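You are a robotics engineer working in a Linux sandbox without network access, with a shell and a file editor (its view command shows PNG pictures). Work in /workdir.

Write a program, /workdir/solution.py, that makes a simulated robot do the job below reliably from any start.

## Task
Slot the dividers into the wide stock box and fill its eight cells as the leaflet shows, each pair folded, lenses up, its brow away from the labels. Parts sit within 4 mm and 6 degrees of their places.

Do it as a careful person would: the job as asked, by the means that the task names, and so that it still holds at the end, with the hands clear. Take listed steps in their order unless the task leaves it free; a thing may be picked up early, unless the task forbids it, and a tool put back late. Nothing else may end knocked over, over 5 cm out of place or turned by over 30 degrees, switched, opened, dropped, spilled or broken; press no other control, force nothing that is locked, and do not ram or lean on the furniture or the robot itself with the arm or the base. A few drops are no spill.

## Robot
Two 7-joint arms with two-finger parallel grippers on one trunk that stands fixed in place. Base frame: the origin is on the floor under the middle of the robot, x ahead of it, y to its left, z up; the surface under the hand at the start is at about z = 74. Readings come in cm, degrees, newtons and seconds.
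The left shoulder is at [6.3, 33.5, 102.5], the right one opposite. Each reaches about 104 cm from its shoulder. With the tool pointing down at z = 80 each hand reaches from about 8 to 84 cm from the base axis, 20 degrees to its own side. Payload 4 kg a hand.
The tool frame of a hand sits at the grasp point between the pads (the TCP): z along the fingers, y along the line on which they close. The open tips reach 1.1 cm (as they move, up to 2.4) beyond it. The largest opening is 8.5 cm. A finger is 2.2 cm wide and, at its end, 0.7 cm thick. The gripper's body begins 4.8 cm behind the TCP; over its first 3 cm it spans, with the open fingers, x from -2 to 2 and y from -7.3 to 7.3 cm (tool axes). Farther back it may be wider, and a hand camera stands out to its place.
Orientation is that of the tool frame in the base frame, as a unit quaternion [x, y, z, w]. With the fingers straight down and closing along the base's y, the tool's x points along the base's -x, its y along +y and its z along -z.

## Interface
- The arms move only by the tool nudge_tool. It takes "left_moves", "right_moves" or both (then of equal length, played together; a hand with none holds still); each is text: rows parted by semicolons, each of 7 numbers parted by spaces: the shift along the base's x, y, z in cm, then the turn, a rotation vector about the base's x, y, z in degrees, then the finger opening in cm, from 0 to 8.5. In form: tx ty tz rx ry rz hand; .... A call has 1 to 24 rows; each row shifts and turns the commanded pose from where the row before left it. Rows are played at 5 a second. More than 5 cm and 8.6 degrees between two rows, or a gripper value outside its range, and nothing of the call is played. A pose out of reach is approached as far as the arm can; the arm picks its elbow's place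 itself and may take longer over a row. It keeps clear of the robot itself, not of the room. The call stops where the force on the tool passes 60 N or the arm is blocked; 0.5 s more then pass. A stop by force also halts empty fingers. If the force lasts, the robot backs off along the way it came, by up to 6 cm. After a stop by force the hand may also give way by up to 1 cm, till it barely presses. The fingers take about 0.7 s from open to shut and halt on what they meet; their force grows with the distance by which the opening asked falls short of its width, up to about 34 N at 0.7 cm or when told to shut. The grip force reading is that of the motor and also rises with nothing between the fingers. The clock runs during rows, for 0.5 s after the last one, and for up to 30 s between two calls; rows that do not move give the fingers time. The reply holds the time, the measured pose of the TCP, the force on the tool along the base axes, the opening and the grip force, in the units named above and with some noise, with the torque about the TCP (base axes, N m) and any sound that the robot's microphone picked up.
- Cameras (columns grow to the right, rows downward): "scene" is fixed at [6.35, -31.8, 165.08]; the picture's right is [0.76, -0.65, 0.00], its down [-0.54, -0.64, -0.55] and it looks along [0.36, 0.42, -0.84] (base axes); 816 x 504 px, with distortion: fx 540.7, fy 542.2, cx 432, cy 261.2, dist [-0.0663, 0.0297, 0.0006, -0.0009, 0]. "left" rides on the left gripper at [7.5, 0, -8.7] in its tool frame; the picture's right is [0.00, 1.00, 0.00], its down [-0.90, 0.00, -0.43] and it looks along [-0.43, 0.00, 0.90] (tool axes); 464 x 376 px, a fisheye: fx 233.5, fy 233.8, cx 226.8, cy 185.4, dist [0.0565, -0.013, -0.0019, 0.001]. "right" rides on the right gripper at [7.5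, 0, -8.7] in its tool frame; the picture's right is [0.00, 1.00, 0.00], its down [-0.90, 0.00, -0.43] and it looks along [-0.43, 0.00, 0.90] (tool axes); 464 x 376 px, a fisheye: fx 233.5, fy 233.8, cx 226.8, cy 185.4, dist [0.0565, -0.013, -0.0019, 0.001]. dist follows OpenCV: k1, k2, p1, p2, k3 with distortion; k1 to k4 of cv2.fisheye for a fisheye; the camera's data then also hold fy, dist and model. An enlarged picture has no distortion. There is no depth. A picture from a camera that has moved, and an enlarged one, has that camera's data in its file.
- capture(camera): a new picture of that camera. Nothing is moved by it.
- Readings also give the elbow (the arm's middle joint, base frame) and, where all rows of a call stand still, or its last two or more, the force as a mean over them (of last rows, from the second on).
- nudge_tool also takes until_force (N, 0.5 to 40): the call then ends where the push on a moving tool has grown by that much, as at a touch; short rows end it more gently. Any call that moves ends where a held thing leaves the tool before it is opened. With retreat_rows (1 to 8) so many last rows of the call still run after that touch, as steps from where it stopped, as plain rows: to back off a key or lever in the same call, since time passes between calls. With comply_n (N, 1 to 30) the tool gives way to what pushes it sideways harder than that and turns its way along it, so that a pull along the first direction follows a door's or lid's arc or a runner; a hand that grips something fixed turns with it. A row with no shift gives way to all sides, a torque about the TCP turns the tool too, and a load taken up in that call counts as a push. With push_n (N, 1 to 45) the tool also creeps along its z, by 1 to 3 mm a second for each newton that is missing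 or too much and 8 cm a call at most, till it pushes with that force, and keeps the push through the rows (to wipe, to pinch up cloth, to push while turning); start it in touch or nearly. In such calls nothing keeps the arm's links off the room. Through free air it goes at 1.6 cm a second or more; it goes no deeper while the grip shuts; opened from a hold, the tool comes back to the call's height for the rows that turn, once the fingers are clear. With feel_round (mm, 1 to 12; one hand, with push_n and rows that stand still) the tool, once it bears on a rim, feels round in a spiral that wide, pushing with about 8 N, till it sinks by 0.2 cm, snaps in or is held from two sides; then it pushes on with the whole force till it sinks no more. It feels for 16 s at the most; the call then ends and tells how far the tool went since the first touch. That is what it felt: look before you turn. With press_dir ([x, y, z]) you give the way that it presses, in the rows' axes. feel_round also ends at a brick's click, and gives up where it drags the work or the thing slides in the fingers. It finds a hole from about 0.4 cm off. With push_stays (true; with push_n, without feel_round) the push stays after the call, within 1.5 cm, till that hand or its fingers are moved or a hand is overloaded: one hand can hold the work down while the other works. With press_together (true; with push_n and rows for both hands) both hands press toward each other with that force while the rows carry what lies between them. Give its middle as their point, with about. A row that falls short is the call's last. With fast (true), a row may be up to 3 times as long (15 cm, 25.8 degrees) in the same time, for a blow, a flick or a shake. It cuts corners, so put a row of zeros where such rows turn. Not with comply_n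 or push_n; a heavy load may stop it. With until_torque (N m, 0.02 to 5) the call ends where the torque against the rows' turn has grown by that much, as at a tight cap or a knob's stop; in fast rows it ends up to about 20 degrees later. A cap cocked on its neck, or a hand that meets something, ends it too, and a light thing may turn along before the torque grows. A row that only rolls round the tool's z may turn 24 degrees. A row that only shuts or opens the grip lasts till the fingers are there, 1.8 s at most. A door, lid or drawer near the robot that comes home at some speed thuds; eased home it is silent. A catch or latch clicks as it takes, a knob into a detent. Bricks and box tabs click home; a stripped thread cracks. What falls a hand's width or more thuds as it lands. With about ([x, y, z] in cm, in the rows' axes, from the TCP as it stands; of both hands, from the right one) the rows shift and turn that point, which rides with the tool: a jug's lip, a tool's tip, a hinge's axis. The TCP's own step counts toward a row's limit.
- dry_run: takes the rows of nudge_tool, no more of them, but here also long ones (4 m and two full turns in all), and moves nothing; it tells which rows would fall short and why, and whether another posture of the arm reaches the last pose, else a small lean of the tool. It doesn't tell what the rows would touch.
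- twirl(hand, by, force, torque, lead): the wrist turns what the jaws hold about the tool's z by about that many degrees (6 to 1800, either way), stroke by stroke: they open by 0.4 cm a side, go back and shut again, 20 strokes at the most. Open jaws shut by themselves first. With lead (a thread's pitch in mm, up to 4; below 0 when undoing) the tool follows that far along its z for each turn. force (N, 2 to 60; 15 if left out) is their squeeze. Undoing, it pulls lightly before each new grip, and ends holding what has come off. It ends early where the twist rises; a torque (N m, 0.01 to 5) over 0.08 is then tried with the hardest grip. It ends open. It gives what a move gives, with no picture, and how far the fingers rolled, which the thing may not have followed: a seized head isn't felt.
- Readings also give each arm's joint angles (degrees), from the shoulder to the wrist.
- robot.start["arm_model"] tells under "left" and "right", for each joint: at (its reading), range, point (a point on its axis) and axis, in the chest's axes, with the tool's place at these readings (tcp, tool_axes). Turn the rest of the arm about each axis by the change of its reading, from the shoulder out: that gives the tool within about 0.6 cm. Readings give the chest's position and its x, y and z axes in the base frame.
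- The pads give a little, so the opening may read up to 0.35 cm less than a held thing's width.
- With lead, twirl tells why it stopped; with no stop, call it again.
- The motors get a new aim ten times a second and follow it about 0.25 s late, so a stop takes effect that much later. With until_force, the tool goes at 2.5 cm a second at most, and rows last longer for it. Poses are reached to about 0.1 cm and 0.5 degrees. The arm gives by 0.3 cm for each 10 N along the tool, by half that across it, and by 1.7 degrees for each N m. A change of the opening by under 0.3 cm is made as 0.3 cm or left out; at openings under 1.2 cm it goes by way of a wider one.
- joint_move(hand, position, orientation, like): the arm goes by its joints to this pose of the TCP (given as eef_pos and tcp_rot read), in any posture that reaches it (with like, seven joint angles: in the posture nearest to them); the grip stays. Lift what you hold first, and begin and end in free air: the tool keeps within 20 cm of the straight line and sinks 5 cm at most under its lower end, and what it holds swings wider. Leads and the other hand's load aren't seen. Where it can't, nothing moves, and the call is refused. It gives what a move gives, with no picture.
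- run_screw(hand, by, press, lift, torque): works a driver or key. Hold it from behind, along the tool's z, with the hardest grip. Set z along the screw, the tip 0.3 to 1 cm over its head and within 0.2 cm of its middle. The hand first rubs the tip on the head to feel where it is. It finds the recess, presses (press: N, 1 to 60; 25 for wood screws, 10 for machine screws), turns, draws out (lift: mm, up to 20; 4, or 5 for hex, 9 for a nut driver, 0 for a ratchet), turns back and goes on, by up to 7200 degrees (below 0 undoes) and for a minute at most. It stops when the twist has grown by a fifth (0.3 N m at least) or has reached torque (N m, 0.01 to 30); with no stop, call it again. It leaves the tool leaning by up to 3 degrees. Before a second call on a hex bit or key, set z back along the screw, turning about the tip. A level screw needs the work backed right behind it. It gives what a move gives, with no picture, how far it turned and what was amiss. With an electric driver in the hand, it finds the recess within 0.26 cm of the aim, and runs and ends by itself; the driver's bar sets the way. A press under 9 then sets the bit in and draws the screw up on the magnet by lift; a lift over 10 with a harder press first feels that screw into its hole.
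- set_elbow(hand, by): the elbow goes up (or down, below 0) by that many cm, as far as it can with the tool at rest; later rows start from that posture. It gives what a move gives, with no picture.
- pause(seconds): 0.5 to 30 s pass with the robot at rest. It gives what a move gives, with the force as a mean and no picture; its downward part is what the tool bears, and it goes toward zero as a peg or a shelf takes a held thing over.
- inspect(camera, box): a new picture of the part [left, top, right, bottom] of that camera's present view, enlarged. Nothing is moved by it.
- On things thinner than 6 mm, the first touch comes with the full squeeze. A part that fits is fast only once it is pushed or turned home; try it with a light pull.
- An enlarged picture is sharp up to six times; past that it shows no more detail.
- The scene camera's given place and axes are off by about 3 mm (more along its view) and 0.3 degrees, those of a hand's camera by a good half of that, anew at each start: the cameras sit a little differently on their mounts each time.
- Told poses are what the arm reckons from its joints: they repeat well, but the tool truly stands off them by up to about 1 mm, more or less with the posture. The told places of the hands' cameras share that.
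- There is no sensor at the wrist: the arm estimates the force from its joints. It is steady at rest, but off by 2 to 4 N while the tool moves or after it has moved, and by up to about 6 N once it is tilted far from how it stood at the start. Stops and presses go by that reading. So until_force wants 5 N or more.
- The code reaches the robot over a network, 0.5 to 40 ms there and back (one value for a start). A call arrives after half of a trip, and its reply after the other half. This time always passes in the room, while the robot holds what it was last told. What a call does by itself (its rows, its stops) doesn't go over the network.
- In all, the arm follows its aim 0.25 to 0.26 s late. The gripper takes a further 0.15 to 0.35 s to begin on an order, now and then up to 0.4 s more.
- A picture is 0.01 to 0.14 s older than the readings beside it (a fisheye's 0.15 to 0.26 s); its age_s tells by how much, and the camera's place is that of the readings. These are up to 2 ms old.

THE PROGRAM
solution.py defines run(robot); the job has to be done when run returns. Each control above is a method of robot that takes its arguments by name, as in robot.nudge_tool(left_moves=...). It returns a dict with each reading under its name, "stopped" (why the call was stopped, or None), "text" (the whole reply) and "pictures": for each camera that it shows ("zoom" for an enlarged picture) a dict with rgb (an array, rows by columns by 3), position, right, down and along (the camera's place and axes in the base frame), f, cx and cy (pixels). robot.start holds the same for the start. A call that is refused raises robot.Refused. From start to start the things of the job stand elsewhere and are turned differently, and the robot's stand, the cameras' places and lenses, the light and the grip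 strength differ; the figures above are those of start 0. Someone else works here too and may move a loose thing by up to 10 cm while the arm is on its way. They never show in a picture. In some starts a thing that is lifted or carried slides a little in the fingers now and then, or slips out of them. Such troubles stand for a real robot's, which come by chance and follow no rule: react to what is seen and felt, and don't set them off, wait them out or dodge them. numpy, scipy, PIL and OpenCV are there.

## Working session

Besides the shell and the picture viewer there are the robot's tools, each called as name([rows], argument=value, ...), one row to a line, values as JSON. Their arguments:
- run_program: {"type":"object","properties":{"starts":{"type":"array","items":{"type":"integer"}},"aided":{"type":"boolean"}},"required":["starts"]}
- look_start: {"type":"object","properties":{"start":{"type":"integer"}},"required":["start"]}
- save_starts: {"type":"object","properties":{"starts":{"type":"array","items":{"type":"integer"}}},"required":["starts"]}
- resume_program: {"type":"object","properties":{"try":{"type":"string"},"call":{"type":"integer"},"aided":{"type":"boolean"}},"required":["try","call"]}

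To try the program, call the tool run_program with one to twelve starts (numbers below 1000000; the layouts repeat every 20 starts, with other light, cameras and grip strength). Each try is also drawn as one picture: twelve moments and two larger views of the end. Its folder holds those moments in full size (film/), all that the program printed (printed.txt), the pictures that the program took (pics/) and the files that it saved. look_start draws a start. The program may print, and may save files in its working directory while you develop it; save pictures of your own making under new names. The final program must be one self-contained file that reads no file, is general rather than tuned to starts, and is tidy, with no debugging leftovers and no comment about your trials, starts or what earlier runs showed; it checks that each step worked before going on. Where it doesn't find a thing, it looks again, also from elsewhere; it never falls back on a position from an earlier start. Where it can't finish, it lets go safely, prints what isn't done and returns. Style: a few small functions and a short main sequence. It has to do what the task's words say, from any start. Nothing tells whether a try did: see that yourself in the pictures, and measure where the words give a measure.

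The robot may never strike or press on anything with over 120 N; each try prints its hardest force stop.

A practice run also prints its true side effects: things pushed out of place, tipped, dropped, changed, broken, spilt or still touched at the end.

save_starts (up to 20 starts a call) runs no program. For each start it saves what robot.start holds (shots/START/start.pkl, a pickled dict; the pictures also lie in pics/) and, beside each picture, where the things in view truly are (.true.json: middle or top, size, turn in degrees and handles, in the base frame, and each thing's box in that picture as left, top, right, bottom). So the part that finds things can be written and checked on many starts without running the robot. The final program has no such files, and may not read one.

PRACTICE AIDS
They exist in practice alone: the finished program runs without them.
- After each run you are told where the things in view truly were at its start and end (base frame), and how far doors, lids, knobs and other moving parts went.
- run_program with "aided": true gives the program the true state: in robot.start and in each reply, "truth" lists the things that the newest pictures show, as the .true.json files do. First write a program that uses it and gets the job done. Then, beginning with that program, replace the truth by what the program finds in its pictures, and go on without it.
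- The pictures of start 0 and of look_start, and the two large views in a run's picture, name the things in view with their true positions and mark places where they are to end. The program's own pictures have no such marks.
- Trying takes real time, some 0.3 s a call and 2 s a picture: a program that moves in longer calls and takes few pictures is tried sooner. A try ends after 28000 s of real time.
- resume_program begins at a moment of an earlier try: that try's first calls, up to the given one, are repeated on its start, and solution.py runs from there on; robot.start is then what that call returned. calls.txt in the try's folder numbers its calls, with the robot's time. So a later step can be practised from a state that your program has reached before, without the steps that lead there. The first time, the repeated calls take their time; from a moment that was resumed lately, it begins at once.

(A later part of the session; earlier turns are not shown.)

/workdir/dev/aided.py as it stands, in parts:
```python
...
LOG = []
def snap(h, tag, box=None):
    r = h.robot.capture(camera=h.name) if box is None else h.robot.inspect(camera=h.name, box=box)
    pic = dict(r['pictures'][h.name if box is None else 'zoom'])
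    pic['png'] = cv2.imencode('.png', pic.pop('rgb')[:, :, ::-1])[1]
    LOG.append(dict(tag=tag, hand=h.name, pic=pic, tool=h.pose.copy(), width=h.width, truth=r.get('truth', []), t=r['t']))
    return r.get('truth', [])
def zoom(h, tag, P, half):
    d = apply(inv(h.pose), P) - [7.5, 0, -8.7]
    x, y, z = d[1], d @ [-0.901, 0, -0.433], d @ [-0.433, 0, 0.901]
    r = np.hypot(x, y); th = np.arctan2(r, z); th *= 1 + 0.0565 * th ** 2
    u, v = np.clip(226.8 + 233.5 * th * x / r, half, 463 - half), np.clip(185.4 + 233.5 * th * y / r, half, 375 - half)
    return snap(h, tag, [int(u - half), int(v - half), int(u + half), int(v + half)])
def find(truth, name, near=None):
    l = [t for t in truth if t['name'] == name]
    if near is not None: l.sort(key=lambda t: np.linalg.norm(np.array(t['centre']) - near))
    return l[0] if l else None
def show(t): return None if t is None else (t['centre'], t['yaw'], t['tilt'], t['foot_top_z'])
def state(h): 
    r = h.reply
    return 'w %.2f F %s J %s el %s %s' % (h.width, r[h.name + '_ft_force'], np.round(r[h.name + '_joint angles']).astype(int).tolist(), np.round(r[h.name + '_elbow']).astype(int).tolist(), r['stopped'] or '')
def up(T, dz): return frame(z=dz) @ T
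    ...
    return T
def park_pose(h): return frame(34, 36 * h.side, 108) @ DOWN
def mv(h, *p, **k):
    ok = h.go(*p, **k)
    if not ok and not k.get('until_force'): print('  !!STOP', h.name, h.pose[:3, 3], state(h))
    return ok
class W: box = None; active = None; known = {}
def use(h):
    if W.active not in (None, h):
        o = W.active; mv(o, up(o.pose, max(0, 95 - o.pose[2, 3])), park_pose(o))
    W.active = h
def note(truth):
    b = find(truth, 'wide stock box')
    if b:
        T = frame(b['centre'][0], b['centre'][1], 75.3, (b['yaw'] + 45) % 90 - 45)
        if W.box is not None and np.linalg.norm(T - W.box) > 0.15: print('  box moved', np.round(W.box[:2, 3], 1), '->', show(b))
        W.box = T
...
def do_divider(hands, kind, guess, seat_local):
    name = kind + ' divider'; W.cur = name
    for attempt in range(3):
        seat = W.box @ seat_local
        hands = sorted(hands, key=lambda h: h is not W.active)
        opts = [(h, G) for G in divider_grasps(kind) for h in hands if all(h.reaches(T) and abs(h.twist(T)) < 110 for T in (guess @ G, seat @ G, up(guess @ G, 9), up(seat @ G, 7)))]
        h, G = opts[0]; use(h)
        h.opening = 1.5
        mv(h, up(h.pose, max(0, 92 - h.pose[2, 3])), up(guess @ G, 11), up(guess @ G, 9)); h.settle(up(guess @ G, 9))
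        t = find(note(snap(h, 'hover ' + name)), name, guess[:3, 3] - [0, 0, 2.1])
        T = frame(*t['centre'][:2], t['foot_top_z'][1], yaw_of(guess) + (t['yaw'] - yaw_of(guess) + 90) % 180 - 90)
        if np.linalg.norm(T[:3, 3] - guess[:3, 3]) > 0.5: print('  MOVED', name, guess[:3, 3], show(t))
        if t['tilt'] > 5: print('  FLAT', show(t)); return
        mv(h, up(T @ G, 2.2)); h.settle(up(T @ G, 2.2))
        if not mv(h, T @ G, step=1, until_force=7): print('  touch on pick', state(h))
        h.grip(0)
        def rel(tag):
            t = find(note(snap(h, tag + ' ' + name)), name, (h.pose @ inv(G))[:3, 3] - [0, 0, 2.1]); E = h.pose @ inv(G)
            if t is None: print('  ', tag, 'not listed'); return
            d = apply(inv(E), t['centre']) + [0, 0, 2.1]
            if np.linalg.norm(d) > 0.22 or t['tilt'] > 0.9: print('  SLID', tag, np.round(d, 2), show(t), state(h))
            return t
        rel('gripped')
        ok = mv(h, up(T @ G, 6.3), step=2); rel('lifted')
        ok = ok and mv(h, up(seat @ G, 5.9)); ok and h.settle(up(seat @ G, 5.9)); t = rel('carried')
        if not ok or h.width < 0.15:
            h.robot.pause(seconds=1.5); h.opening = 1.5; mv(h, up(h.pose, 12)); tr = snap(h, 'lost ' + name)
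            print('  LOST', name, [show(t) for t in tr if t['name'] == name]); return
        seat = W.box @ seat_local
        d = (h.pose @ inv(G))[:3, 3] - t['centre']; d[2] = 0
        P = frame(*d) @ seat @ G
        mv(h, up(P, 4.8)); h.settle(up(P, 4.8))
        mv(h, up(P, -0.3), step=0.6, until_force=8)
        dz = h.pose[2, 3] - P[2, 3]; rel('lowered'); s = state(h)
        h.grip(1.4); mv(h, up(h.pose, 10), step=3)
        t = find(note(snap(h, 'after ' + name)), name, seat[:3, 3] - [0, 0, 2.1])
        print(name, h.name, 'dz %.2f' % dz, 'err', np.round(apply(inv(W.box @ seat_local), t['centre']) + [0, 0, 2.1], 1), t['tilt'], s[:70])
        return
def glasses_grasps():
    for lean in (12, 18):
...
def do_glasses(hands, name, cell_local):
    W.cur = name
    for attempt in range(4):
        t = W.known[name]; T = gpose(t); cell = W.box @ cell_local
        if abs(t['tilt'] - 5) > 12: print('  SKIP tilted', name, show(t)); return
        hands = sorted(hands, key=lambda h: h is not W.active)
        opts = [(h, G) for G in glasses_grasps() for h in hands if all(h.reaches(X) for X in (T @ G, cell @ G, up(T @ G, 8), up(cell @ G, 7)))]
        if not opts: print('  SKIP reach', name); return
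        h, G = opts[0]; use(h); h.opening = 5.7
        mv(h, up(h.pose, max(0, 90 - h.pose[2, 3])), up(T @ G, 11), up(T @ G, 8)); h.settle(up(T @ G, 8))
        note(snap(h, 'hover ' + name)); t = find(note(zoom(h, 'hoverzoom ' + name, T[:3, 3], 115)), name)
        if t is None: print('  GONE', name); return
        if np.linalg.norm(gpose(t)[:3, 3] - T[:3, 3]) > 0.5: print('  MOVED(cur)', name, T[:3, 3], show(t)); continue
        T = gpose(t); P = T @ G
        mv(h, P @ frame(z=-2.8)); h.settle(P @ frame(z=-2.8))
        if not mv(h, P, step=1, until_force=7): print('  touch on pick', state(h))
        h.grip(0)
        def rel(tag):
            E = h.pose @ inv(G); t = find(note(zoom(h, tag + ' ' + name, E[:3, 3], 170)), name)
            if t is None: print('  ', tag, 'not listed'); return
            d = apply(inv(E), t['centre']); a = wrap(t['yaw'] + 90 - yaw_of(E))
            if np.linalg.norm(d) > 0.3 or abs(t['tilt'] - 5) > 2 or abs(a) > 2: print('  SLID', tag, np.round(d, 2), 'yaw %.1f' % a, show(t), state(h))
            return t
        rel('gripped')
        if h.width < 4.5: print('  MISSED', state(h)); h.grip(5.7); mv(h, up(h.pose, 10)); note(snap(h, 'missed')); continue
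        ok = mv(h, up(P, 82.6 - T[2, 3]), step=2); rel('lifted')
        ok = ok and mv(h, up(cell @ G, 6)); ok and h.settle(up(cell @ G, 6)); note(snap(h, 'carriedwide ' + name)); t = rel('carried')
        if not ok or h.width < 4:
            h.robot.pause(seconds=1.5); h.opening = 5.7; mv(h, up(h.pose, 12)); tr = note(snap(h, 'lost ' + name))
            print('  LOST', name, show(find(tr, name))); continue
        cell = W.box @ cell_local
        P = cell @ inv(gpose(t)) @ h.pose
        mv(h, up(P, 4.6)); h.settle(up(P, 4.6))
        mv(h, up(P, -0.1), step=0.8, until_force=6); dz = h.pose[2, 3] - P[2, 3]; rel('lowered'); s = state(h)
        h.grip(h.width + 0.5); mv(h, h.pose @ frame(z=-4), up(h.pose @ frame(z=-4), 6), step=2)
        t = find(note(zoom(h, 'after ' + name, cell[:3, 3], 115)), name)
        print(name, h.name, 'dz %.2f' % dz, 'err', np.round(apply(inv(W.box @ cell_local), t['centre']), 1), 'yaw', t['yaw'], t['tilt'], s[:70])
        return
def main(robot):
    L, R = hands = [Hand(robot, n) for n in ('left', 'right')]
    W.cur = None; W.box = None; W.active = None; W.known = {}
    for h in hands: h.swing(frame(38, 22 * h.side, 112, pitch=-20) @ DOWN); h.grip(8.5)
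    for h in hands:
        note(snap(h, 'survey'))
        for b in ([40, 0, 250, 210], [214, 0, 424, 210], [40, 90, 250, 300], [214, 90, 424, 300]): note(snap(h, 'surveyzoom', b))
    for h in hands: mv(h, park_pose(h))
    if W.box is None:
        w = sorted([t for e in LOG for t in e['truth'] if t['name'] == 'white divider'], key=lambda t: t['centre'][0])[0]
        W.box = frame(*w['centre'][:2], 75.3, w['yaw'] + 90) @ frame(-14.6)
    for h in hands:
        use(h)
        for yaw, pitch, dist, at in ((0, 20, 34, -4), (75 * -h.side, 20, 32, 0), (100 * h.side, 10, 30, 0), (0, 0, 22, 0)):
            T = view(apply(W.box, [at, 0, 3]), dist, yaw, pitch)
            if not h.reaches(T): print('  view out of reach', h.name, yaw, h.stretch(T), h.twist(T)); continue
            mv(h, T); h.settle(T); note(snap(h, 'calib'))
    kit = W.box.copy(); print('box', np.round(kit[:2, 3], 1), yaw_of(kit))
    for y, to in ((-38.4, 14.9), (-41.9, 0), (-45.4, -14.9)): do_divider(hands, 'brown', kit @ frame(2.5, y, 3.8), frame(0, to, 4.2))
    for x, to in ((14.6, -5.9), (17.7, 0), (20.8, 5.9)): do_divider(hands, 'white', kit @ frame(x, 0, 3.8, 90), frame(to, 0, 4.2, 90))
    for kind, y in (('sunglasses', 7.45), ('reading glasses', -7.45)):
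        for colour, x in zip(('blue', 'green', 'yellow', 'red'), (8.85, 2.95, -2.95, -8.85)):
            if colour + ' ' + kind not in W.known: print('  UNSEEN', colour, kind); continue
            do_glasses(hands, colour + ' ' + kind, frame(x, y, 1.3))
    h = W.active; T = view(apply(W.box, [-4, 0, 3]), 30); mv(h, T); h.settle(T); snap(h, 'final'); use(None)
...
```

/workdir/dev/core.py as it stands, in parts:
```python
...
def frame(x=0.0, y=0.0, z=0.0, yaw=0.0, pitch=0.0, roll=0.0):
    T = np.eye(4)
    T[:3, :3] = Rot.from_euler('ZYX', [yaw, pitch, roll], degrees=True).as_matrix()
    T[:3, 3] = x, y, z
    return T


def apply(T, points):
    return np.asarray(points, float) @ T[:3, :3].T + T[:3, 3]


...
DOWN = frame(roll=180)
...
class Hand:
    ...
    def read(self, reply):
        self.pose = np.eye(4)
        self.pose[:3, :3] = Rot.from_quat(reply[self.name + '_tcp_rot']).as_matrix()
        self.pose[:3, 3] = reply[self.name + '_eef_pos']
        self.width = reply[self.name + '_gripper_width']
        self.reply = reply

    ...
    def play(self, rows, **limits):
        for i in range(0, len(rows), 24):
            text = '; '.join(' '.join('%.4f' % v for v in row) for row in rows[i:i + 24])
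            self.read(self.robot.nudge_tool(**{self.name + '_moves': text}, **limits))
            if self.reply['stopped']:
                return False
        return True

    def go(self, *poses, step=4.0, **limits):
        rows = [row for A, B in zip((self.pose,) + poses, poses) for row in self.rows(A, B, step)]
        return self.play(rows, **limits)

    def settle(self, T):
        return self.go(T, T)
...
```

run_program(starts=[0,1,4], aided=true)

```text
start 0: the program crashed; ended at 18 s after 5 calls; force stops 0; side effects: none; picture: runs/010_start0/film.png
truly, at the start (base frame, cm): brown divider middle [48.0, -24.7, 77.0], turned 0.0 degrees; white divider middle [60.1, 13.7, 77.0], turned -90.0 degrees; brown divider middle [48.0, -28.2, 77.0], turned 0.0 degrees; white divider middle [63.2, 13.7, 77.0], turned -90.0 degrees; brown divider middle [48.0, -31.7, 77.0], turned 0.0 degrees; white divider middle [66.3, 13.7, 77.0], turned -90.0 degrees; red sunglasses middle [62.3, -13.1, 76.2], turned -94.0 degrees; yellow sunglasses middle [37.4, 40.5, 76.2], turned -94.0 degrees; green sunglasses middle [45.7, -13.1, 76.2], turned -96.0 degrees; blue sunglasses middle [54.0, 40.5, 76.2], turned -96.0 degrees; red reading glasses middle [62.4, 40.5, 76.2], turned -85.0 degrees; yellow reading glasses middle [54.1, -13.1, 76.2], turned -88.0 degrees; green reading glasses middle [45.8, 40.5, 76.2], turned -88.0 degrees; blue reading glasses middle [37.5, -13.1, 76.2], turned -85.0 degrees; right temple arm middle [54.6, -12.5, 75.7], turned to 87.6 degrees (shut 88.0, open 0.0); left temple arm middle [54.6, -13.5, 75.1], turned to 85.0 degrees (shut 85.0, open 0.0)
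truly, at the end (base frame, cm): brown divider middle [48.0, -24.7, 77.0], turned 0.0 degrees; white divider middle [60.1, 13.7, 77.0], turned -90.0 degrees; brown divider middle [48.0, -28.2, 77.0], turned 0.0 degrees; white divider middle [63.2, 13.7, 77.0], turned -90.0 degrees; brown divider middle [48.0, -31.7, 77.0], turned 0.0 degrees; white divider middle [66.3, 13.7, 77.0], turned -90.0 degrees; red sunglasses middle [62.3, -13.1, 76.2], turned -94.0 degrees; yellow sunglasses middle [37.4, 40.5, 76.2], turned -94.0 degrees; green sunglasses middle [45.7, -13.1, 76.2], turned -96.0 degrees; blue sunglasses middle [54.0, 40.5, 76.2], turned -96.0 degrees; red reading glasses middle [62.4, 40.5, 76.2], turned -85.0 degrees; yellow reading glasses middle [54.1, -13.1, 76.2], turned -88.0 degrees; green reading glasses middle [45.8, 40.5, 76.2], turned -88.0 degrees; blue reading glasses middle [37.5, -13.1, 76.2], turned -85.0 degrees; right temple arm middle [37.9, -12.5, 75.7], turned to 87.6 degrees (shut 88.0, open 0.0); wide stock box middle [45.5, 13.7, 76.6], turned -90.0 degrees
truly, parts that move: right temple arm turns from 88 (shut) to 0 (open) degrees: 87.6 at the start, 87.6 to 87.6 on the way, 87.6 at the end; left temple arm turns from 85 (shut) to 0 (open) degrees: 85 at the start, 85 to 85 on the way, 85 at the end
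Traceback (most recent call last):
  File "solution.py", line 261, in run
    try: main(robot)
         ~~~~^^^^^^^
  File "solution.py", line 239, in main
    note(snap(h, 'survey'))
         ~~~~^^^^^^^^^^^^^
  File "solution.py", line 104, in snap
    LOG.append(dict(tag=tag, hand=h.name, pic=pic, tool=h.pose.copy(), width=h.width, truth=r.get('truth', []), t=r['t']))
                                                                                                                  ~^^^^^
KeyError: 't'

start 1: the program crashed; ended at 20 s after 5 calls; force stops 0; side effects: none; picture: runs/010_start1/film.png
truly, at the start (base frame, cm): brown divider middle [53.0, -39.7, 77.0], turned 0.0 degrees; white divider middle [65.1, -1.3, 77.0], turned -90.0 degrees; brown divider middle [53.0, -43.2, 77.0], turned 0.0 degrees; white divider middle [68.2, -1.3, 77.0], turned -90.0 degrees; brown divider middle [53.0, -46.7, 77.0], turned 0.0 degrees; white divider middle [71.3, -1.3, 77.0], turned -90.0 degrees; red sunglasses middle [67.3, -28.1, 76.2], turned -94.0 degrees; yellow sunglasses middle [42.4, 25.5, 76.2], turned -94.0 degrees; green sunglasses middle [50.7, -28.1, 76.2], turned -96.0 degrees; blue sunglasses middle [59.0, 25.5, 76.2], turned -96.0 degrees; red reading glasses middle [73.7, 29.6, 75.4], turned 81.0 degrees; yellow reading glasses middle [59.1, -28.1, 76.2], turned -88.0 degrees; green reading glasses middle [50.8, 25.5, 76.2], turned -88.0 degrees; blue reading glasses middle [42.5, -28.1, 76.2], turned -85.0 degrees; right temple arm middle [42.9, -27.5, 75.7], turned to 87.6 degrees (shut 88.0, open 0.0); left temple arm middle [43.0, -28.5, 75.1], turned to 85.0 degrees (shut 85.0, open 0.0)
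truly, at the end (base frame, cm): brown divider middle [53.0, -39.7, 77.0], turned 0.0 degrees; white divider middle [65.1, -1.3, 77.0], turned -90.0 degrees; brown divider middle [53.0, -43.2, 77.0], turned 0.0 degrees; white divider middle [68.2, -1.3, 77.0], turned -90.0 degrees; brown divider middle [53.0, -46.7, 77.0], turned 0.0 degrees; white divider middle [71.3, -1.3, 77.0], turned -90.0 degrees; red sunglasses middle [67.3, -28.1, 76.2], turned -94.0 degrees; yellow sunglasses middle [42.4, 25.5, 76.2], turned -94.0 degrees; green sunglasses middle [50.7, -28.1, 76.2], turned -96.0 degrees; blue sunglasses middle [59.0, 25.5, 76.2], turned -96.0 degrees; red reading glasses middle [73.7, 29.6, 75.4], turned 81.0 degrees; yellow reading glasses middle [59.1, -28.1, 76.2], turned -88.0 degrees; green reading glasses middle [50.8, 25.5, 76.2], turned -88.0 degrees; blue reading glasses middle [42.5, -28.1, 76.2], turned -85.0 degrees; right temple arm middle [42.9, -27.5, 75.7], turned to 87.6 degrees (shut 88.0, open 0.0); left temple arm middle [43.0, -28.5, 75.1], turned to 85.0 degrees (shut 85.0, open 0.0)
truly, parts that move: right temple arm turns from 88 (shut) to 0 (open) degrees: 87.6 at the start, 87.6 to 87.6 on the way, 87.6 at the end; left temple arm turns from 85 (shut) to 0 (open) degrees: 85 at the start, 85 to 85 on the way, 85 at the end; right temple arm turns from 88 (shut) to 0 (open) degrees: 87.6 at the start, 87.6 to 87.6 on the way, 87.6 at the end; right temple arm turns from 88 (shut) to 0 (open) degrees: 87.6 at the start, 87.6 to 87.6 on the way, 87.6 at the end
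Traceback (most recent call last):
  File "solution.py", line 261, in run
    try: main(robot)
         ~~~~^^^^^^^
  File "solution.py", line 239, in main
    note(snap(h, 'survey'))
         ~~~~^^^^^^^^^^^^^
  File "solution.py", line 104, in snap
    LOG.append(dict(tag=tag, hand=h.name, pic=pic, tool=h.pose.copy(), width=h.width, truth=r.get('truth', []), t=r['t']))
                                                                                                                  ~^^^^^
KeyError: 't'

start 4: the program crashed; ended at 22 s after 5 calls; force stops 0; side effects: none; picture: runs/010_start4/film.png
truly, at the start (base frame, cm): brown divider middle [54.9, -39.4, 77.0], turned 12.0 degrees; white divider middle [58.8, 0.7, 77.0], turned -78.0 degrees; brown divider middle [55.6, -42.8, 77.0], turned 12.0 degrees; white divider middle [61.8, 1.3, 77.0], turned -78.0 degrees; brown divider middle [56.4, -46.3, 77.0], turned 12.0 degrees; white divider middle [64.8, 2.0, 77.0], turned -78.0 degrees; red sunglasses middle [66.5, -25.1, 76.2], turned -82.0 degrees; yellow sunglasses middle [31.0, 22.2, 76.2], turned -82.0 degrees; green sunglasses middle [50.3, -28.5, 76.2], turned -84.0 degrees; blue sunglasses middle [47.2, 25.6, 76.2], turned -84.0 degrees; red reading glasses middle [69.5, 32.3, 75.3], turned -138.0 degrees; yellow reading glasses middle [58.4, -26.8, 76.2], turned -76.0 degrees; green reading glasses middle [39.2, 23.9, 76.2], turned -76.0 degrees; blue reading glasses middle [42.2, -30.2, 76.2], turned -73.0 degrees; right temple arm middle [48.0, 26.2, 75.7], turned to 87.6 degrees (shut 88.0, open 0.0); right temple arm middle [58.8, -26.1, 75.7], turned to 87.6 degrees (shut 88.0, open 0.0)
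truly, at the end (base frame, cm): brown divider middle [54.9, -39.4, 77.0], turned 12.0 degrees; white divider middle [58.8, 0.7, 77.0], turned -78.0 degrees; brown divider middle [55.6, -42.8, 77.0], turned 12.0 degrees; white divider middle [61.8, 1.3, 77.0], turned -78.0 degrees; brown divider middle [56.4, -46.3, 77.0], turned 12.0 degrees; white divider middle [64.8, 2.0, 77.0], turned -78.0 degrees; red sunglasses middle [66.5, -25.1, 76.2], turned -82.0 degrees; yellow sunglasses middle [31.0, 22.2, 76.2], turned -82.0 degrees; green sunglasses middle [50.3, -28.5, 76.2], turned -84.0 degrees; blue sunglasses middle [47.2, 25.6, 76.2], turned -84.0 degrees; red reading glasses middle [69.5, 32.3, 75.3], turned -138.0 degrees; yellow reading glasses middle [58.4, -26.8, 76.2], turned -76.0 degrees; green reading glasses middle [39.2, 23.9, 76.2], turned -76.0 degrees; blue reading glasses middle [42.2, -30.2, 76.2], turned -73.0 degrees; right temple arm middle [39.5, 24.6, 75.7], turned to 87.6 degrees (shut 88.0, open 0.0); left temple arm middle [39.8, 23.6, 75.1], turned to 85.0 degrees (shut 85.0, open 0.0)
truly, parts that move: right temple arm turns from 88 (shut) to 0 (open) degrees: 87.6 at the start, 87.6 to 87.6 on the way, 87.6 at the end; right temple arm turns from 88 (shut) to 0 (open) degrees: 87.6 at the start, 87.6 to 87.6 on the way, 87.6 at the end; right temple arm turns from 88 (shut) to 0 (open) degrees: 87.6 at the start, 87.6 to 87.6 on the way, 87.6 at the end; left temple arm turns from 85 (shut) to 0 (open) degrees: 85 at the start, 85 to 85 on the way, 85 at the end; right temple arm turns from 88 (shut) to 0 (open) degrees: 87.6 at the start, 87.6 to 87.6 on the way, 87.6 at the end; right temple arm turns from 88 (shut) to 0 (open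) degrees: 87.6 at the start, 87.6 to 87.6 on the way, 87.6 at the end
Traceback (most recent call last):
  File "solution.py", line 261, in run
    try: main(robot)
         ~~~~^^^^^^^
  File "solution.py", line 239, in main
    note(snap(h, 'survey'))
         ~~~~^^^^^^^^^^^^^
  File "solution.py", line 104, in snap
    LOG.append(dict(tag=tag, hand=h.name, pic=pic, tool=h.pose.copy(), width=h.width, truth=r.get('truth', []), t=r['t']))
                                                                                                                  ~^^^^^
KeyError: 't'
```

```bash
cd /workdir && sed -i "s/t=r\['t'\]))/t=h.reply['t']))/" dev/aided.py && cat dev/core.py dev/aided.py > solution.py
```

```text
(no output)
```

run_program(starts=[0], aided=true)

```text
start 0: the program ran to its end; ended at 355 s after 322 calls; force stops 0; side effects: stock box is still touched; stock sun green is still touched; picture: runs/011_start0/film.png
truly, at the start (base frame, cm): brown divider middle [48.0, -24.7, 77.0], turned 0.0 degrees; white divider middle [60.1, 13.7, 77.0], turned -90.0 degrees; brown divider middle [48.0, -28.2, 77.0], turned 0.0 degrees; white divider middle [63.2, 13.7, 77.0], turned -90.0 degrees; brown divider middle [48.0, -31.7, 77.0], turned 0.0 degrees; white divider middle [66.3, 13.7, 77.0], turned -90.0 degrees; red sunglasses middle [62.3, -13.1, 76.2], turned -94.0 degrees; yellow sunglasses middle [37.4, 40.5, 76.2], turned -94.0 degrees; green sunglasses middle [45.7, -13.1, 76.2], turned -96.0 degrees; blue sunglasses middle [54.0, 40.5, 76.2], turned -96.0 degrees; red reading glasses middle [62.4, 40.5, 76.2], turned -85.0 degrees; yellow reading glasses middle [54.1, -13.1, 76.2], turned -88.0 degrees; green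 reading glasses middle [45.8, 40.5, 76.2], turned -88.0 degrees; blue reading glasses middle [37.5, -13.1, 76.2], turned -85.0 degrees; right temple arm middle [54.6, -12.5, 75.7], turned to 87.6 degrees (shut 88.0, open 0.0); left temple arm middle [54.6, -13.5, 75.1], turned to 85.0 degrees (shut 85.0, open 0.0)
truly, at the end (base frame, cm): brown divider middle [12.4, 12.3, 74.9], turned 41.0 degrees; white divider middle [22.2, 10.9, 79.5], turned -63.0 degrees; brown divider middle [20.0, 9.2, 77.0], turned 67.0 degrees; white divider middle [11.8, 13.0, 78.2], turned -94.0 degrees; brown divider middle [33.7, 3.4, 77.4], turned 67.0 degrees; white divider middle [19.6, 7.7, 79.5], turned -91.0 degrees; red sunglasses middle [13.8, 20.0, 80.3], turned -100.0 degrees; yellow sunglasses middle [34.9, 41.7, 76.2], turned -122.0 degrees; green sunglasses middle [9.8, 24.5, 79.1], turned -113.0 degrees; blue sunglasses middle [30.0, 10.9, 77.4], turned -102.0 degrees; red reading glasses middle [8.7, 5.9, 79.3], turned -115.0 degrees; yellow reading glasses middle [14.2, 3.5, 79.6], turned -113.0 degrees; green reading glasses middle [14.7, -1.0, 77.9], turned -87.0 degrees; blue reading glasses middle [24.9, -1.6, 78.1], turned -98.0 degrees; right temple arm middle [35.9, 41.8, 75.7], turned to 87.6 degrees (shut 88.0, open 0.0); left temple arm middle [35.4, 40.9, 75.1], turned to 85.0 degrees (shut 85.0, open 0.0)
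truly, parts that move: right temple arm turns from 88 (shut) to 0 (open) degrees: 87.6 at the start, 87.5 to 87.7 on the way, 87.6 at the end; left temple arm turns from 85 (shut) to 0 (open) degrees: 85 at the start, 78.9 to 85 on the way, 85 at the end; right temple arm turns from 88 (shut) to 0 (open) degrees: 87.5 at the start, 87.5 to 87.5 on the way, 87.5 at the end; right temple arm turns from 88 (shut) to 0 (open) degrees: 87.6 at the start, 87.6 to 87.6 on the way, 87.6 at the end; right temple arm turns from 88 (shut) to 0 (open) degrees: 87.5 at the start, 87.5 to 87.5 on the way, 87.5 at the end; right temple arm turns from 88 (shut) to 0 (open) degrees: 87.6 at the start, 87.6 to 87.6 on the way, 87.6 at the end; right temple arm turns from 88 (shut) to 0 (open) degrees: 87.6 at the start, 87.6 to 87.6 on the way, 87.6 at the end; right temple arm turns from 88 (shut) to 0 (open) degrees: 87.6 at the start, 87.6 to 87.6 on the way, 87.6 at the end
 63, -157] el [30, -
  MOVED red sunglasses ([15.4, 19.5, 80.3], -111.0, 39, [78.2, 82.4]) -> ([14.5, 20.1, 80.2], -103.0, 59, [77.9, 82.6])
  MOVED green sunglasses ([12.5, 23.7, 79.5], -123.0, 10, [77.6, 81.5]) -> ([10.6, 24.6, 79.1], -121.0, 27, [76.2, 82.0])
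  MOVED red sunglasses ([14.5, 20.1, 80.2], -103.0, 59, [77.9, 82.6]) -> ([14.7, 19.9, 81.2], -101.0, 70, [78.5, 83.8])
  MOVED green sunglasses ([10.6, 24.6, 79.1], -121.0, 27, [76.2, 82.0]) -> ([10.3, 24.6, 80.3], -119.0, 45, [76.2, 84.3])
  SLID lowered [ 0.09 -0.16 -0.05] yaw -0.9 ([25.4, -1.2, 79.9], -113.0, 8, [78.4, 81.4]) w 4.96 F [0.1, -0.7, -0.3] J [21, 41, -56, 124, 66, 36, -145] el [32, -24, 135] stopped in row 3 (right hand): the force on the tool changed by as much as was asked; the commanded pose now lies on the row's line, as far along as the tool got
  MOVED red sunglasses ([14.7, 19.9, 81.2], -101.0, 70, [78.5, 83.8]) -> ([14.5, 19.9, 80.3], -102.0, 63, [78.0, 82.7])
  MOVED green sunglasses ([10.3, 24.6, 80.3], -119.0, 45, [76.2, 84.3]) -> ([10.0, 24.7, 79.2], -113.0, 25, [76.4, 82.0])
blue reading glasses right dz 3.26 err [-0.1 -0.2  3.7] yaw -110.0 12 w 4.96 F [0.1, -0.7, -0.3] J [21, 41, -56, 124, 66, 36, -145] el [32, 
  MOVED blue reading glasses ([25.1, -1.3, 80.3], -110.0, 12, [78.0, 82.5]) -> ([24.9, -1.6, 78.2], -98.0, 22, [74.8, 81.5])
  SLID carried [ 0.35 -0.14  0.19] yaw 3.0 ([20.2, 0.9, 82.8], -110.0, 3, [81.7, 83.8]) w 4.83 F [0.0, 1.0, -0.3] J [79, 26, 10, 120, 6, 44, -51] el [10, 15, 140] 
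  MOVED red sunglasses ([14.5, 19.9, 80.3], -101.0, 63, [78.0, 82.7]) -> ([14.1, 20.0, 80.3], -98.0, 63, [78.0, 82.7])
  SLID lowered [ 0.23 -0.18  0.14] yaw 2.2 ([19.8, 1.1, 80.9], -114.0, 6, [79.7, 82.1]) w 4.83 F [0.3, -0.6, 1.7] J [79, 28, 10, 121, 6, 40, -50] el [10, 14, 140] stopped in row 2 (left hand): the force on the tool changed by as much as was asked; the commanded pose now lies on the row's line, as far along as the tool got
green reading glasses left dz 4.35 err [-0.4  0.1  3.7] yaw -116.0 15 w 4.83 F [0.3, -0.6, 1.7] J [79, 28, 10, 121, 6, 40, -50] el [10, 14, 
  MOVED green reading glasses ([19.5, 1.4, 80.3], -116.0, 15, [77.8, 82.8]) -> ([14.7, -0.9, 77.9], -92.0, 117, [73.9, 81.9])
yellow reading glasses left dz 3.24 err [-0.3 -0.1  3. ] yaw -114.0 11 w 4.93 F [-1.8, 1.4, 0.3] J [88, 27, 10, 128, 4, 36, -59] el [7, 14, 1
red reading glasses left dz 2.93 err [-0.4 -0.   2.7] yaw -115.0 11 w 4.96 F [0.0, -1.6, 1.5] J [102, 25, 18, 133, -4, 34, -60] el [3, 15,
```

```bash
cd /workdir && head -30 runs/011_start0/printed.txt | cut -c1-260
```

```text
box [45.5 13.7] 0.0
  SLID carried [ 0.05 -0.01 -0.09] ([45.8, 24.0, 83.2], 0.0, 1, [81.1, 85.4]) w 0.29 F [2.3, -0.7, -1.5] J [58, 56, -7, 52, 21, 66, -70] el [25, -3, 126] 
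  SLID lowered [ 0.02 -0.01 -0.02] ([45.7, 24.7, 82.3], 0.0, 1, [80.1, 84.5]) w 0.29 F [1.9, -0.5, 0.0] J [44, 68, -58, 49, 68, 81, -86] el [34, -6, 119] 
brown divider right dz 4.92 err [ 0.4 -3.9  1.6] 8 w 0.29 F [1.9, -0.5, 0.0] J [44, 68, -58, 49, 68, 81, -86] el [34, -6,
brown divider right dz 0.04 err [0. 0. 0.] 0 w 0.29 F [2.3, -1.6, 5.4] J [29, 64, -58, 79, 72, 70, -100] el [39, -1
  SLID lifted [-0.04  0.03  0.03] ([47.9, -31.7, 83.3], 0.0, 1, [81.1, 85.6]) w 0.29 F [1.8, -0.6, -0.3] J [-47, 48, -78, 122, 72, 55, -70] el [26, -56, 131] 
brown divider right dz -0.09 err [ 0.  -0.2  0. ] 0 w 0.29 F [2.7, -0.5, 2.2] J [10, 56, -62, 105, 76, 61, -106] el [40, -
  box moved [45.5 13.7] -> ([45.5, 13.5, 76.6], -90.0, 0, [74.9, 78.4])
  box moved [45.5 13.5] -> ([32.4, 14.2, 76.6], -59.0, 3, [74.0, 79.3])
  MOVED yellow sunglasses ([37.4, 40.5, 76.2], -94.0, 5, [74.8, 77.6]) -> ([35.4, 41.5, 76.2], -118.0, 5, [74.8, 77.6])
  SLID carried [ 0.06 -0.05 -0.07] ([39.7, 13.8, 83.2], -90.0, 1, [81.1, 85.3]) w 0.29 F [1.5, -0.8, -0.3] J [16, 70, -84, 83, 72, 72, -8] el [44, -23, 117] 
  box moved [32.4 14.2] -> ([20.1, 9.2, 76.3], -23.0, 2, [74.0, 78.6])
  MOVED yellow sunglasses ([35.4, 41.5, 76.2], -118.0, 5, [74.8, 77.6]) -> ([35.0, 41.7, 76.2], -122.0, 5, [74.8, 77.6])
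  SLID lowered [ 0.13 -0.04  0.03] ([27.3, 11.3, 81.5], -59.0, 1, [79.1, 83.8]) w 0.29 F [0.5, -3.1, 0.0] J [18, 72, -88, 99, 71, 71, 5] el [44, -22, 116] stopped in row 3 (right hand): the force on the tool changed by as much as was asked; the commanded pose 
white divider right dz 4.05 err [  2.6 -10.2   2. ] 91 w 0.29 F [0.5, -3.1, 0.0] J [18, 72, -88, 99, 71, 71, 5] el [44, -22, 
  SLID lowered [-0.03 -0.01  0.06] ([20.1, 9.2, 81.6], -113.0, 1, [79.2, 83.9]) w 0.29 F [2.8, -1.9, -2.4] J [24, 54, -81, 124, 80, 60, -80] el [37, -20, 128] stopped in row 3 (right hand): the force on the tool changed by as much as was asked; the commanded p
white divider right dz 4.12 err [0.1 2.6 1.8] 94 w 0.29 F [2.8, -1.9, -2.4] J [24, 54, -81, 124, 80, 60, -80] el [37, -
  SLID lowered [ 0.06  0.03 -0.  ] ([25.6, 7.0, 81.7], -113.0, 1, [79.3, 84.0]) w 0.29 F [2.5, -1.3, 0.8] J [13, 26, -40, 129, 9, 24, 56] el [24, 30, 140] stopped in row 3 (left hand): the force on the tool changed by as much as was asked; the commanded pose n
white divider left dz 4.28 err [2.7 1.5 2. ] 91 w 0.29 F [2.5, -1.3, 0.8] J [13, 26, -40, 129, 9, 24, 56] el [24, 30, 
blue sunglasses left dz 4.22 err [-0.3 -1.8  0.9] yaw -102.0 15 w 4.99 F [-0.3, 0.5, 1.0] J [40, 25, -6, 127, 24, 35, -44] el [20, 22,
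  SLID lowered [ 0.1  -0.15  0.27] yaw 2.0 ([25.8, 14.8, 81.1], -113.0, 2, [80.0, 82.1]) w 4.96 F [0.6, -0.4, 2.4] J [45, 21, -7, 137, 26, 31, -50] el [17, 23, 142] stopped in row 2 (left hand): the force on the tool changed by as much as was asked; the comman
green sunglasses left dz 4.37 err [ 0.  -0.1  4.6] yaw -113.0 6 w 4.96 F [0.6, -0.4, 2.4] J [45, 21, -7, 137, 26, 31, -50] el [17, 23,
  SKIP reach yellow sunglasses
  SLID lifted [ 0.35 -0.27  0.32] yaw 2.9 ([62.7, -13.4, 82.9], -91.0, 0, [82.1, 83.7]) w 4.88 F [-0.2, -1.5, -0.5] J [-13, 71, -79, 74, 63, 75, -61] el [44, -43, 117] 
  MOVED green sunglasses ([25.7, 14.8, 81.2], -113.0, 6, [79.7, 82.7]) -> ([14.2, 22.8, 79.5], -113.0, 33, [77.5, 81.4])
  SLID carried [ 0.37 -0.23  0.36] yaw 3.6 ([15.1, 19.1, 83.0], -109.0, 0, [82.1, 83.8]) w 4.88 F [2.9, -0.1, -0.3] J [49, 58, -66, 90, 67, 64, -153] el [30, -7, 125] 
  MOVED green sunglasses ([14.2, 22.8, 79.5], -113.0, 33, [77.5, 81.4]) -> ([13.2, 24.0, 79.6], -125.0, 8, [77.9, 81.3])
  SLID lowered [ 0.37 -0.2   0.32] yaw 3.6 ([15.0, 19.6, 81.2], -113.0, 1, [80.3, 82.1]) w 4.88 F [1.4, -0.7, -0.4] J [50, 60, -64, 90, 68, 63, -157] el [30, -6, 124] stopped in row 2 (right hand): the force on the tool changed by as much as was asked; the com
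  MOVED green sunglasses ([13.2, 24.0, 79.6], -125.0, 8, [77.9, 81.3]) -> ([12.6, 23.7, 79.5], -123.0, 10, [77.6, 81.5])
red sunglasses right dz 4.63 err [0.5 0.2 3.7] yaw -111.0 39 w 4.88 F [1.4, -0.7, -0.4] J [50, 60, -64, 90, 68, 63, -157] el [30, -
```

View /workdir/runs/011_start0/film.png

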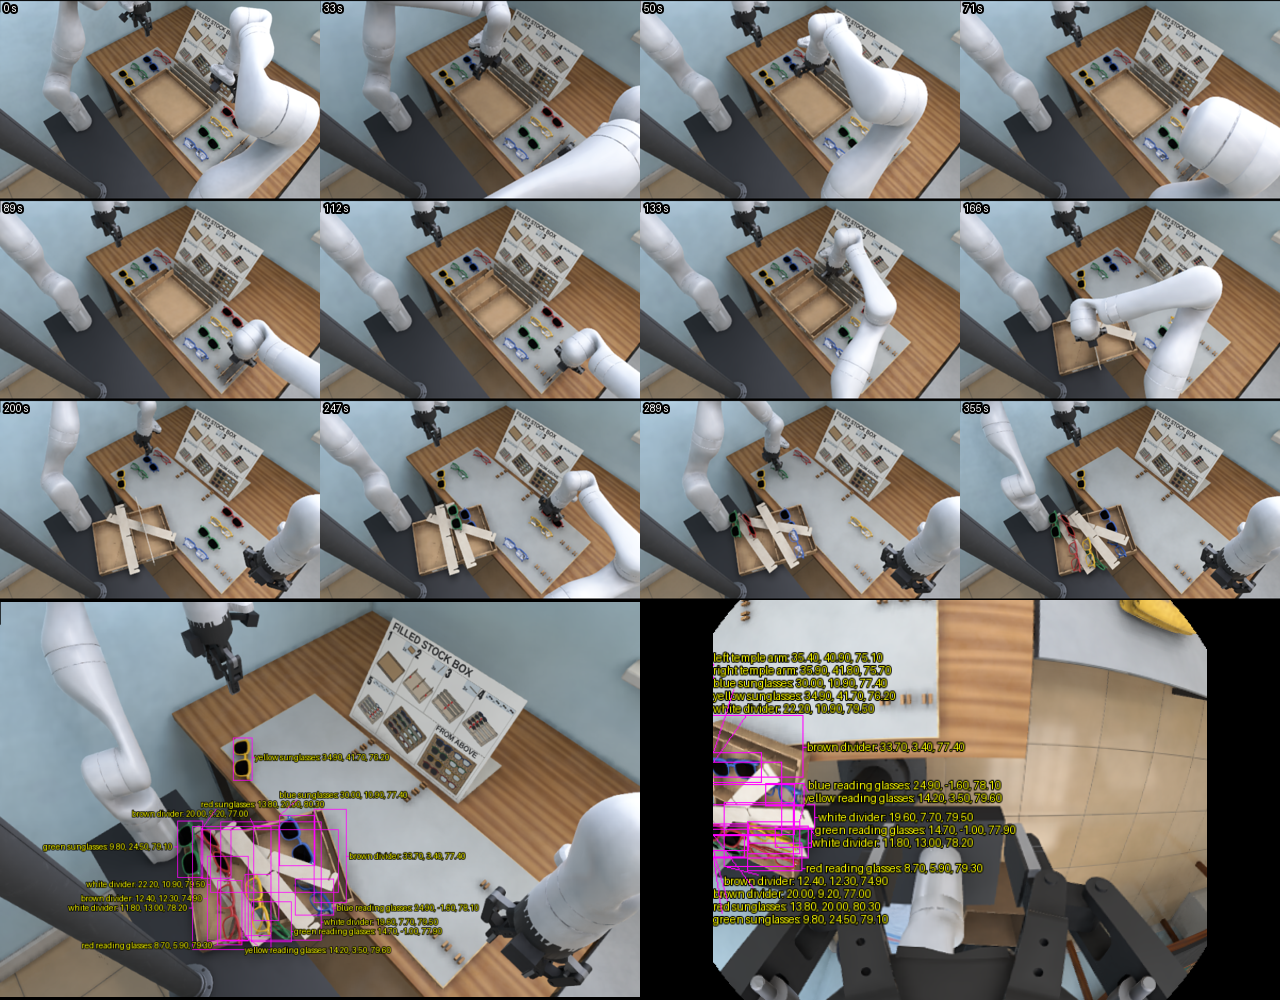

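```bash
cd /workdir && python - <<'E'
s=open('dev/core.py').read()
s=s.replace("""        return self.play(rows, **limits)

    def settle""","""        return self.play(rows, **limits) and np.linalg.norm(self.pose[:3, 3] - poses[-1][:3, 3]) < 0.5

    def settle""")
open('dev/core.py','w').write(s)
s=open('dev/aided.py').read()
s=s.replace("def park_pose(h): return frame(34, 36 * h.side, 108) @ DOWN","""def park_pose(h):
    if h.side < 0: return frame(27, -48, 112) @ DOWN
    return frame(27, apply(W.box, [27 - W.box[0, 3], 42, 0])[1], 112) @ DOWN
class Abort(Exception): pass
class Timed:
    def __init__(s, r): s.r = r; s.start = r.start; s.T = {}; s.t = 0
    def __getattr__(s, n):
        def f(**k):
            t = time.time(); r = getattr(s.r, n)(**k); t1 = r.get('t', s.t)
            s.T.setdefault(n, []).append((t1 - s.t, time.time() - t)); s.t = t1; return r
        return f
def elbow(h):
    j = h.reply[h.name + '_joint angles']
    if abs(j[2]) > 30:
        s = state(h); h.read(h.robot.set_elbow(hand=h.name, by=20)); print('  elbow', s[-62:], '->', state(h)[-62:])""")
s=s.replace("""    if not ok and not k.get('until_force'): print('  !!STOP', h.name, h.pose[:3, 3], state(h))""","""    if not ok and not k.get('until_force'):
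        print('  !!STOP', h.name, h.pose[:3, 3], p[-1][:3, 3], state(h))
        if not h.reply['stopped']: raise Abort()""")
s=s.replace("""    for h in hands: mv(h, park_pose(h))
    if W.box is None:
        w = sorted([t for e in LOG for t in e['truth'] if t['name'] == 'white divider'], key=lambda t: t['centre'][0])[0]
        W.box = frame(*w['centre'][:2], 75.3, w['yaw'] + 90) @ frame(-14.6)
""","""    if W.box is None:
        w = sorted([t for e in LOG for t in e['truth'] if t['name'] == 'white divider'], key=lambda t: t['centre'][0])[0]
        W.box = frame(*w['centre'][:2], 75.3, w['yaw'] + 90) @ frame(-14.6)
    mv(R, park_pose(R))
""")
s=s.replace("mv(h, T); h.settle(T); note(snap(h, 'calib'))","mv(h, T, T); elbow(h); note(snap(h, 'calib'))")
s=s.replace("up(guess @ G, 11), up(guess @ G, 9)); h.settle(up(guess @ G, 9))","up(guess @ G, 11), up(guess @ G, 9), up(guess @ G, 9)); elbow(h)")
s=s.replace("mv(h, up(T @ G, 2.2)); h.settle(up(T @ G, 2.2))","mv(h, up(T @ G, 2.2))")
s=s.replace("if not mv(h, T @ G, step=1, until_force=7)","if not mv(h, up(T @ G, 2.0), T @ G, step=1, until_force=7)")
s=s.replace("        rel('gripped')\n","")
s=s.replace("ok = ok and mv(h, up(seat @ G, 5.9)); ok and h.settle(up(seat @ G, 5.9));","ok = ok and mv(h, up(seat @ G, 5.9), up(seat @ G, 5.9));")
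s=s.replace("mv(h, up(P, 4.8)); h.settle(up(P, 4.8))\n        mv(h, up(P, -0.3)","mv(h, up(P, 4.8))\n        mv(h, up(P, 4.6), up(P, -0.3)")
s=s.replace("; rel('lowered'); s = state(h)","; s = state(h)")
s=s.replace("t['tilt'], s[:70])\n        return\ndef glasses","t['tilt'], s[:80])\n        if t['foot_top_z'][1] > 79.8: raise Abort()\n        return\ndef glasses")
s=s.replace("up(T @ G, 11), up(T @ G, 8)); h.settle(up(T @ G, 8))","up(T @ G, 11), up(T @ G, 8), up(T @ G, 8)); elbow(h)")
s=s.replace("note(snap(h, 'hover ' + name)); t = find(note(zoom(h, 'hoverzoom ' + name, T[:3, 3], 115)), name)","t = find(note(zoom(h, 'hoverzoom ' + name, T[:3, 3], 115)), name)")
s=s.replace("mv(h, P @ frame(z=-2.8)); h.settle(P @ frame(z=-2.8))\n        if not mv(h, P,","mv(h, P @ frame(z=-2.8))\n        if not mv(h, P @ frame(z=-2.6), P,")
s=s.replace("ok = ok and mv(h, up(cell @ G, 6)); ok and h.settle(up(cell @ G, 6));","ok = ok and mv(h, up(cell @ G, 6), up(cell @ G, 6));")
s=s.replace("mv(h, up(P, 4.6)); h.settle(up(P, 4.6))\n        mv(h, up(P, -0.1)","mv(h, up(P, 4.6))\n        mv(h, up(P, 4.4), up(P, -0.1)")
s=s.replace("np.linalg.norm(d) > 0.22 or t['tilt'] > 0.9","np.linalg.norm(d) > 0.22 or t['tilt'] > 1.5")
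s=s.replace("print('  LOST', name, [show(t) for t in tr if t['name'] == name]); return","print('  LOST', name, [show(t) for t in tr if t['name'] == name]); raise Abort()")
s=s.replace("""    try: main(robot)
    finally: pickle.dump(LOG, open('log.pkl', 'wb'))""","""    robot = Timed(robot); t0 = time.time()
    try: main(robot)
    except Abort: print('ABORT')
    finally:
        pickle.dump(LOG, open('log.pkl', 'wb'))
        for n, v in robot.T.items():
            v = np.array(v); print(n, len(v), v.sum(0).round(), np.polyfit(v[:, 0], v[:, 1], 1).round(2) if n == 'nudge_tool' else '')
        print('real', time.time() - t0, time.ctime(t0))""")
open('dev/aided.py','w').write(s)
E
cat dev/core.py dev/aided.py > solution.py; python -c "exec(open('solution.py').read())"
```

```text
(no output)
```

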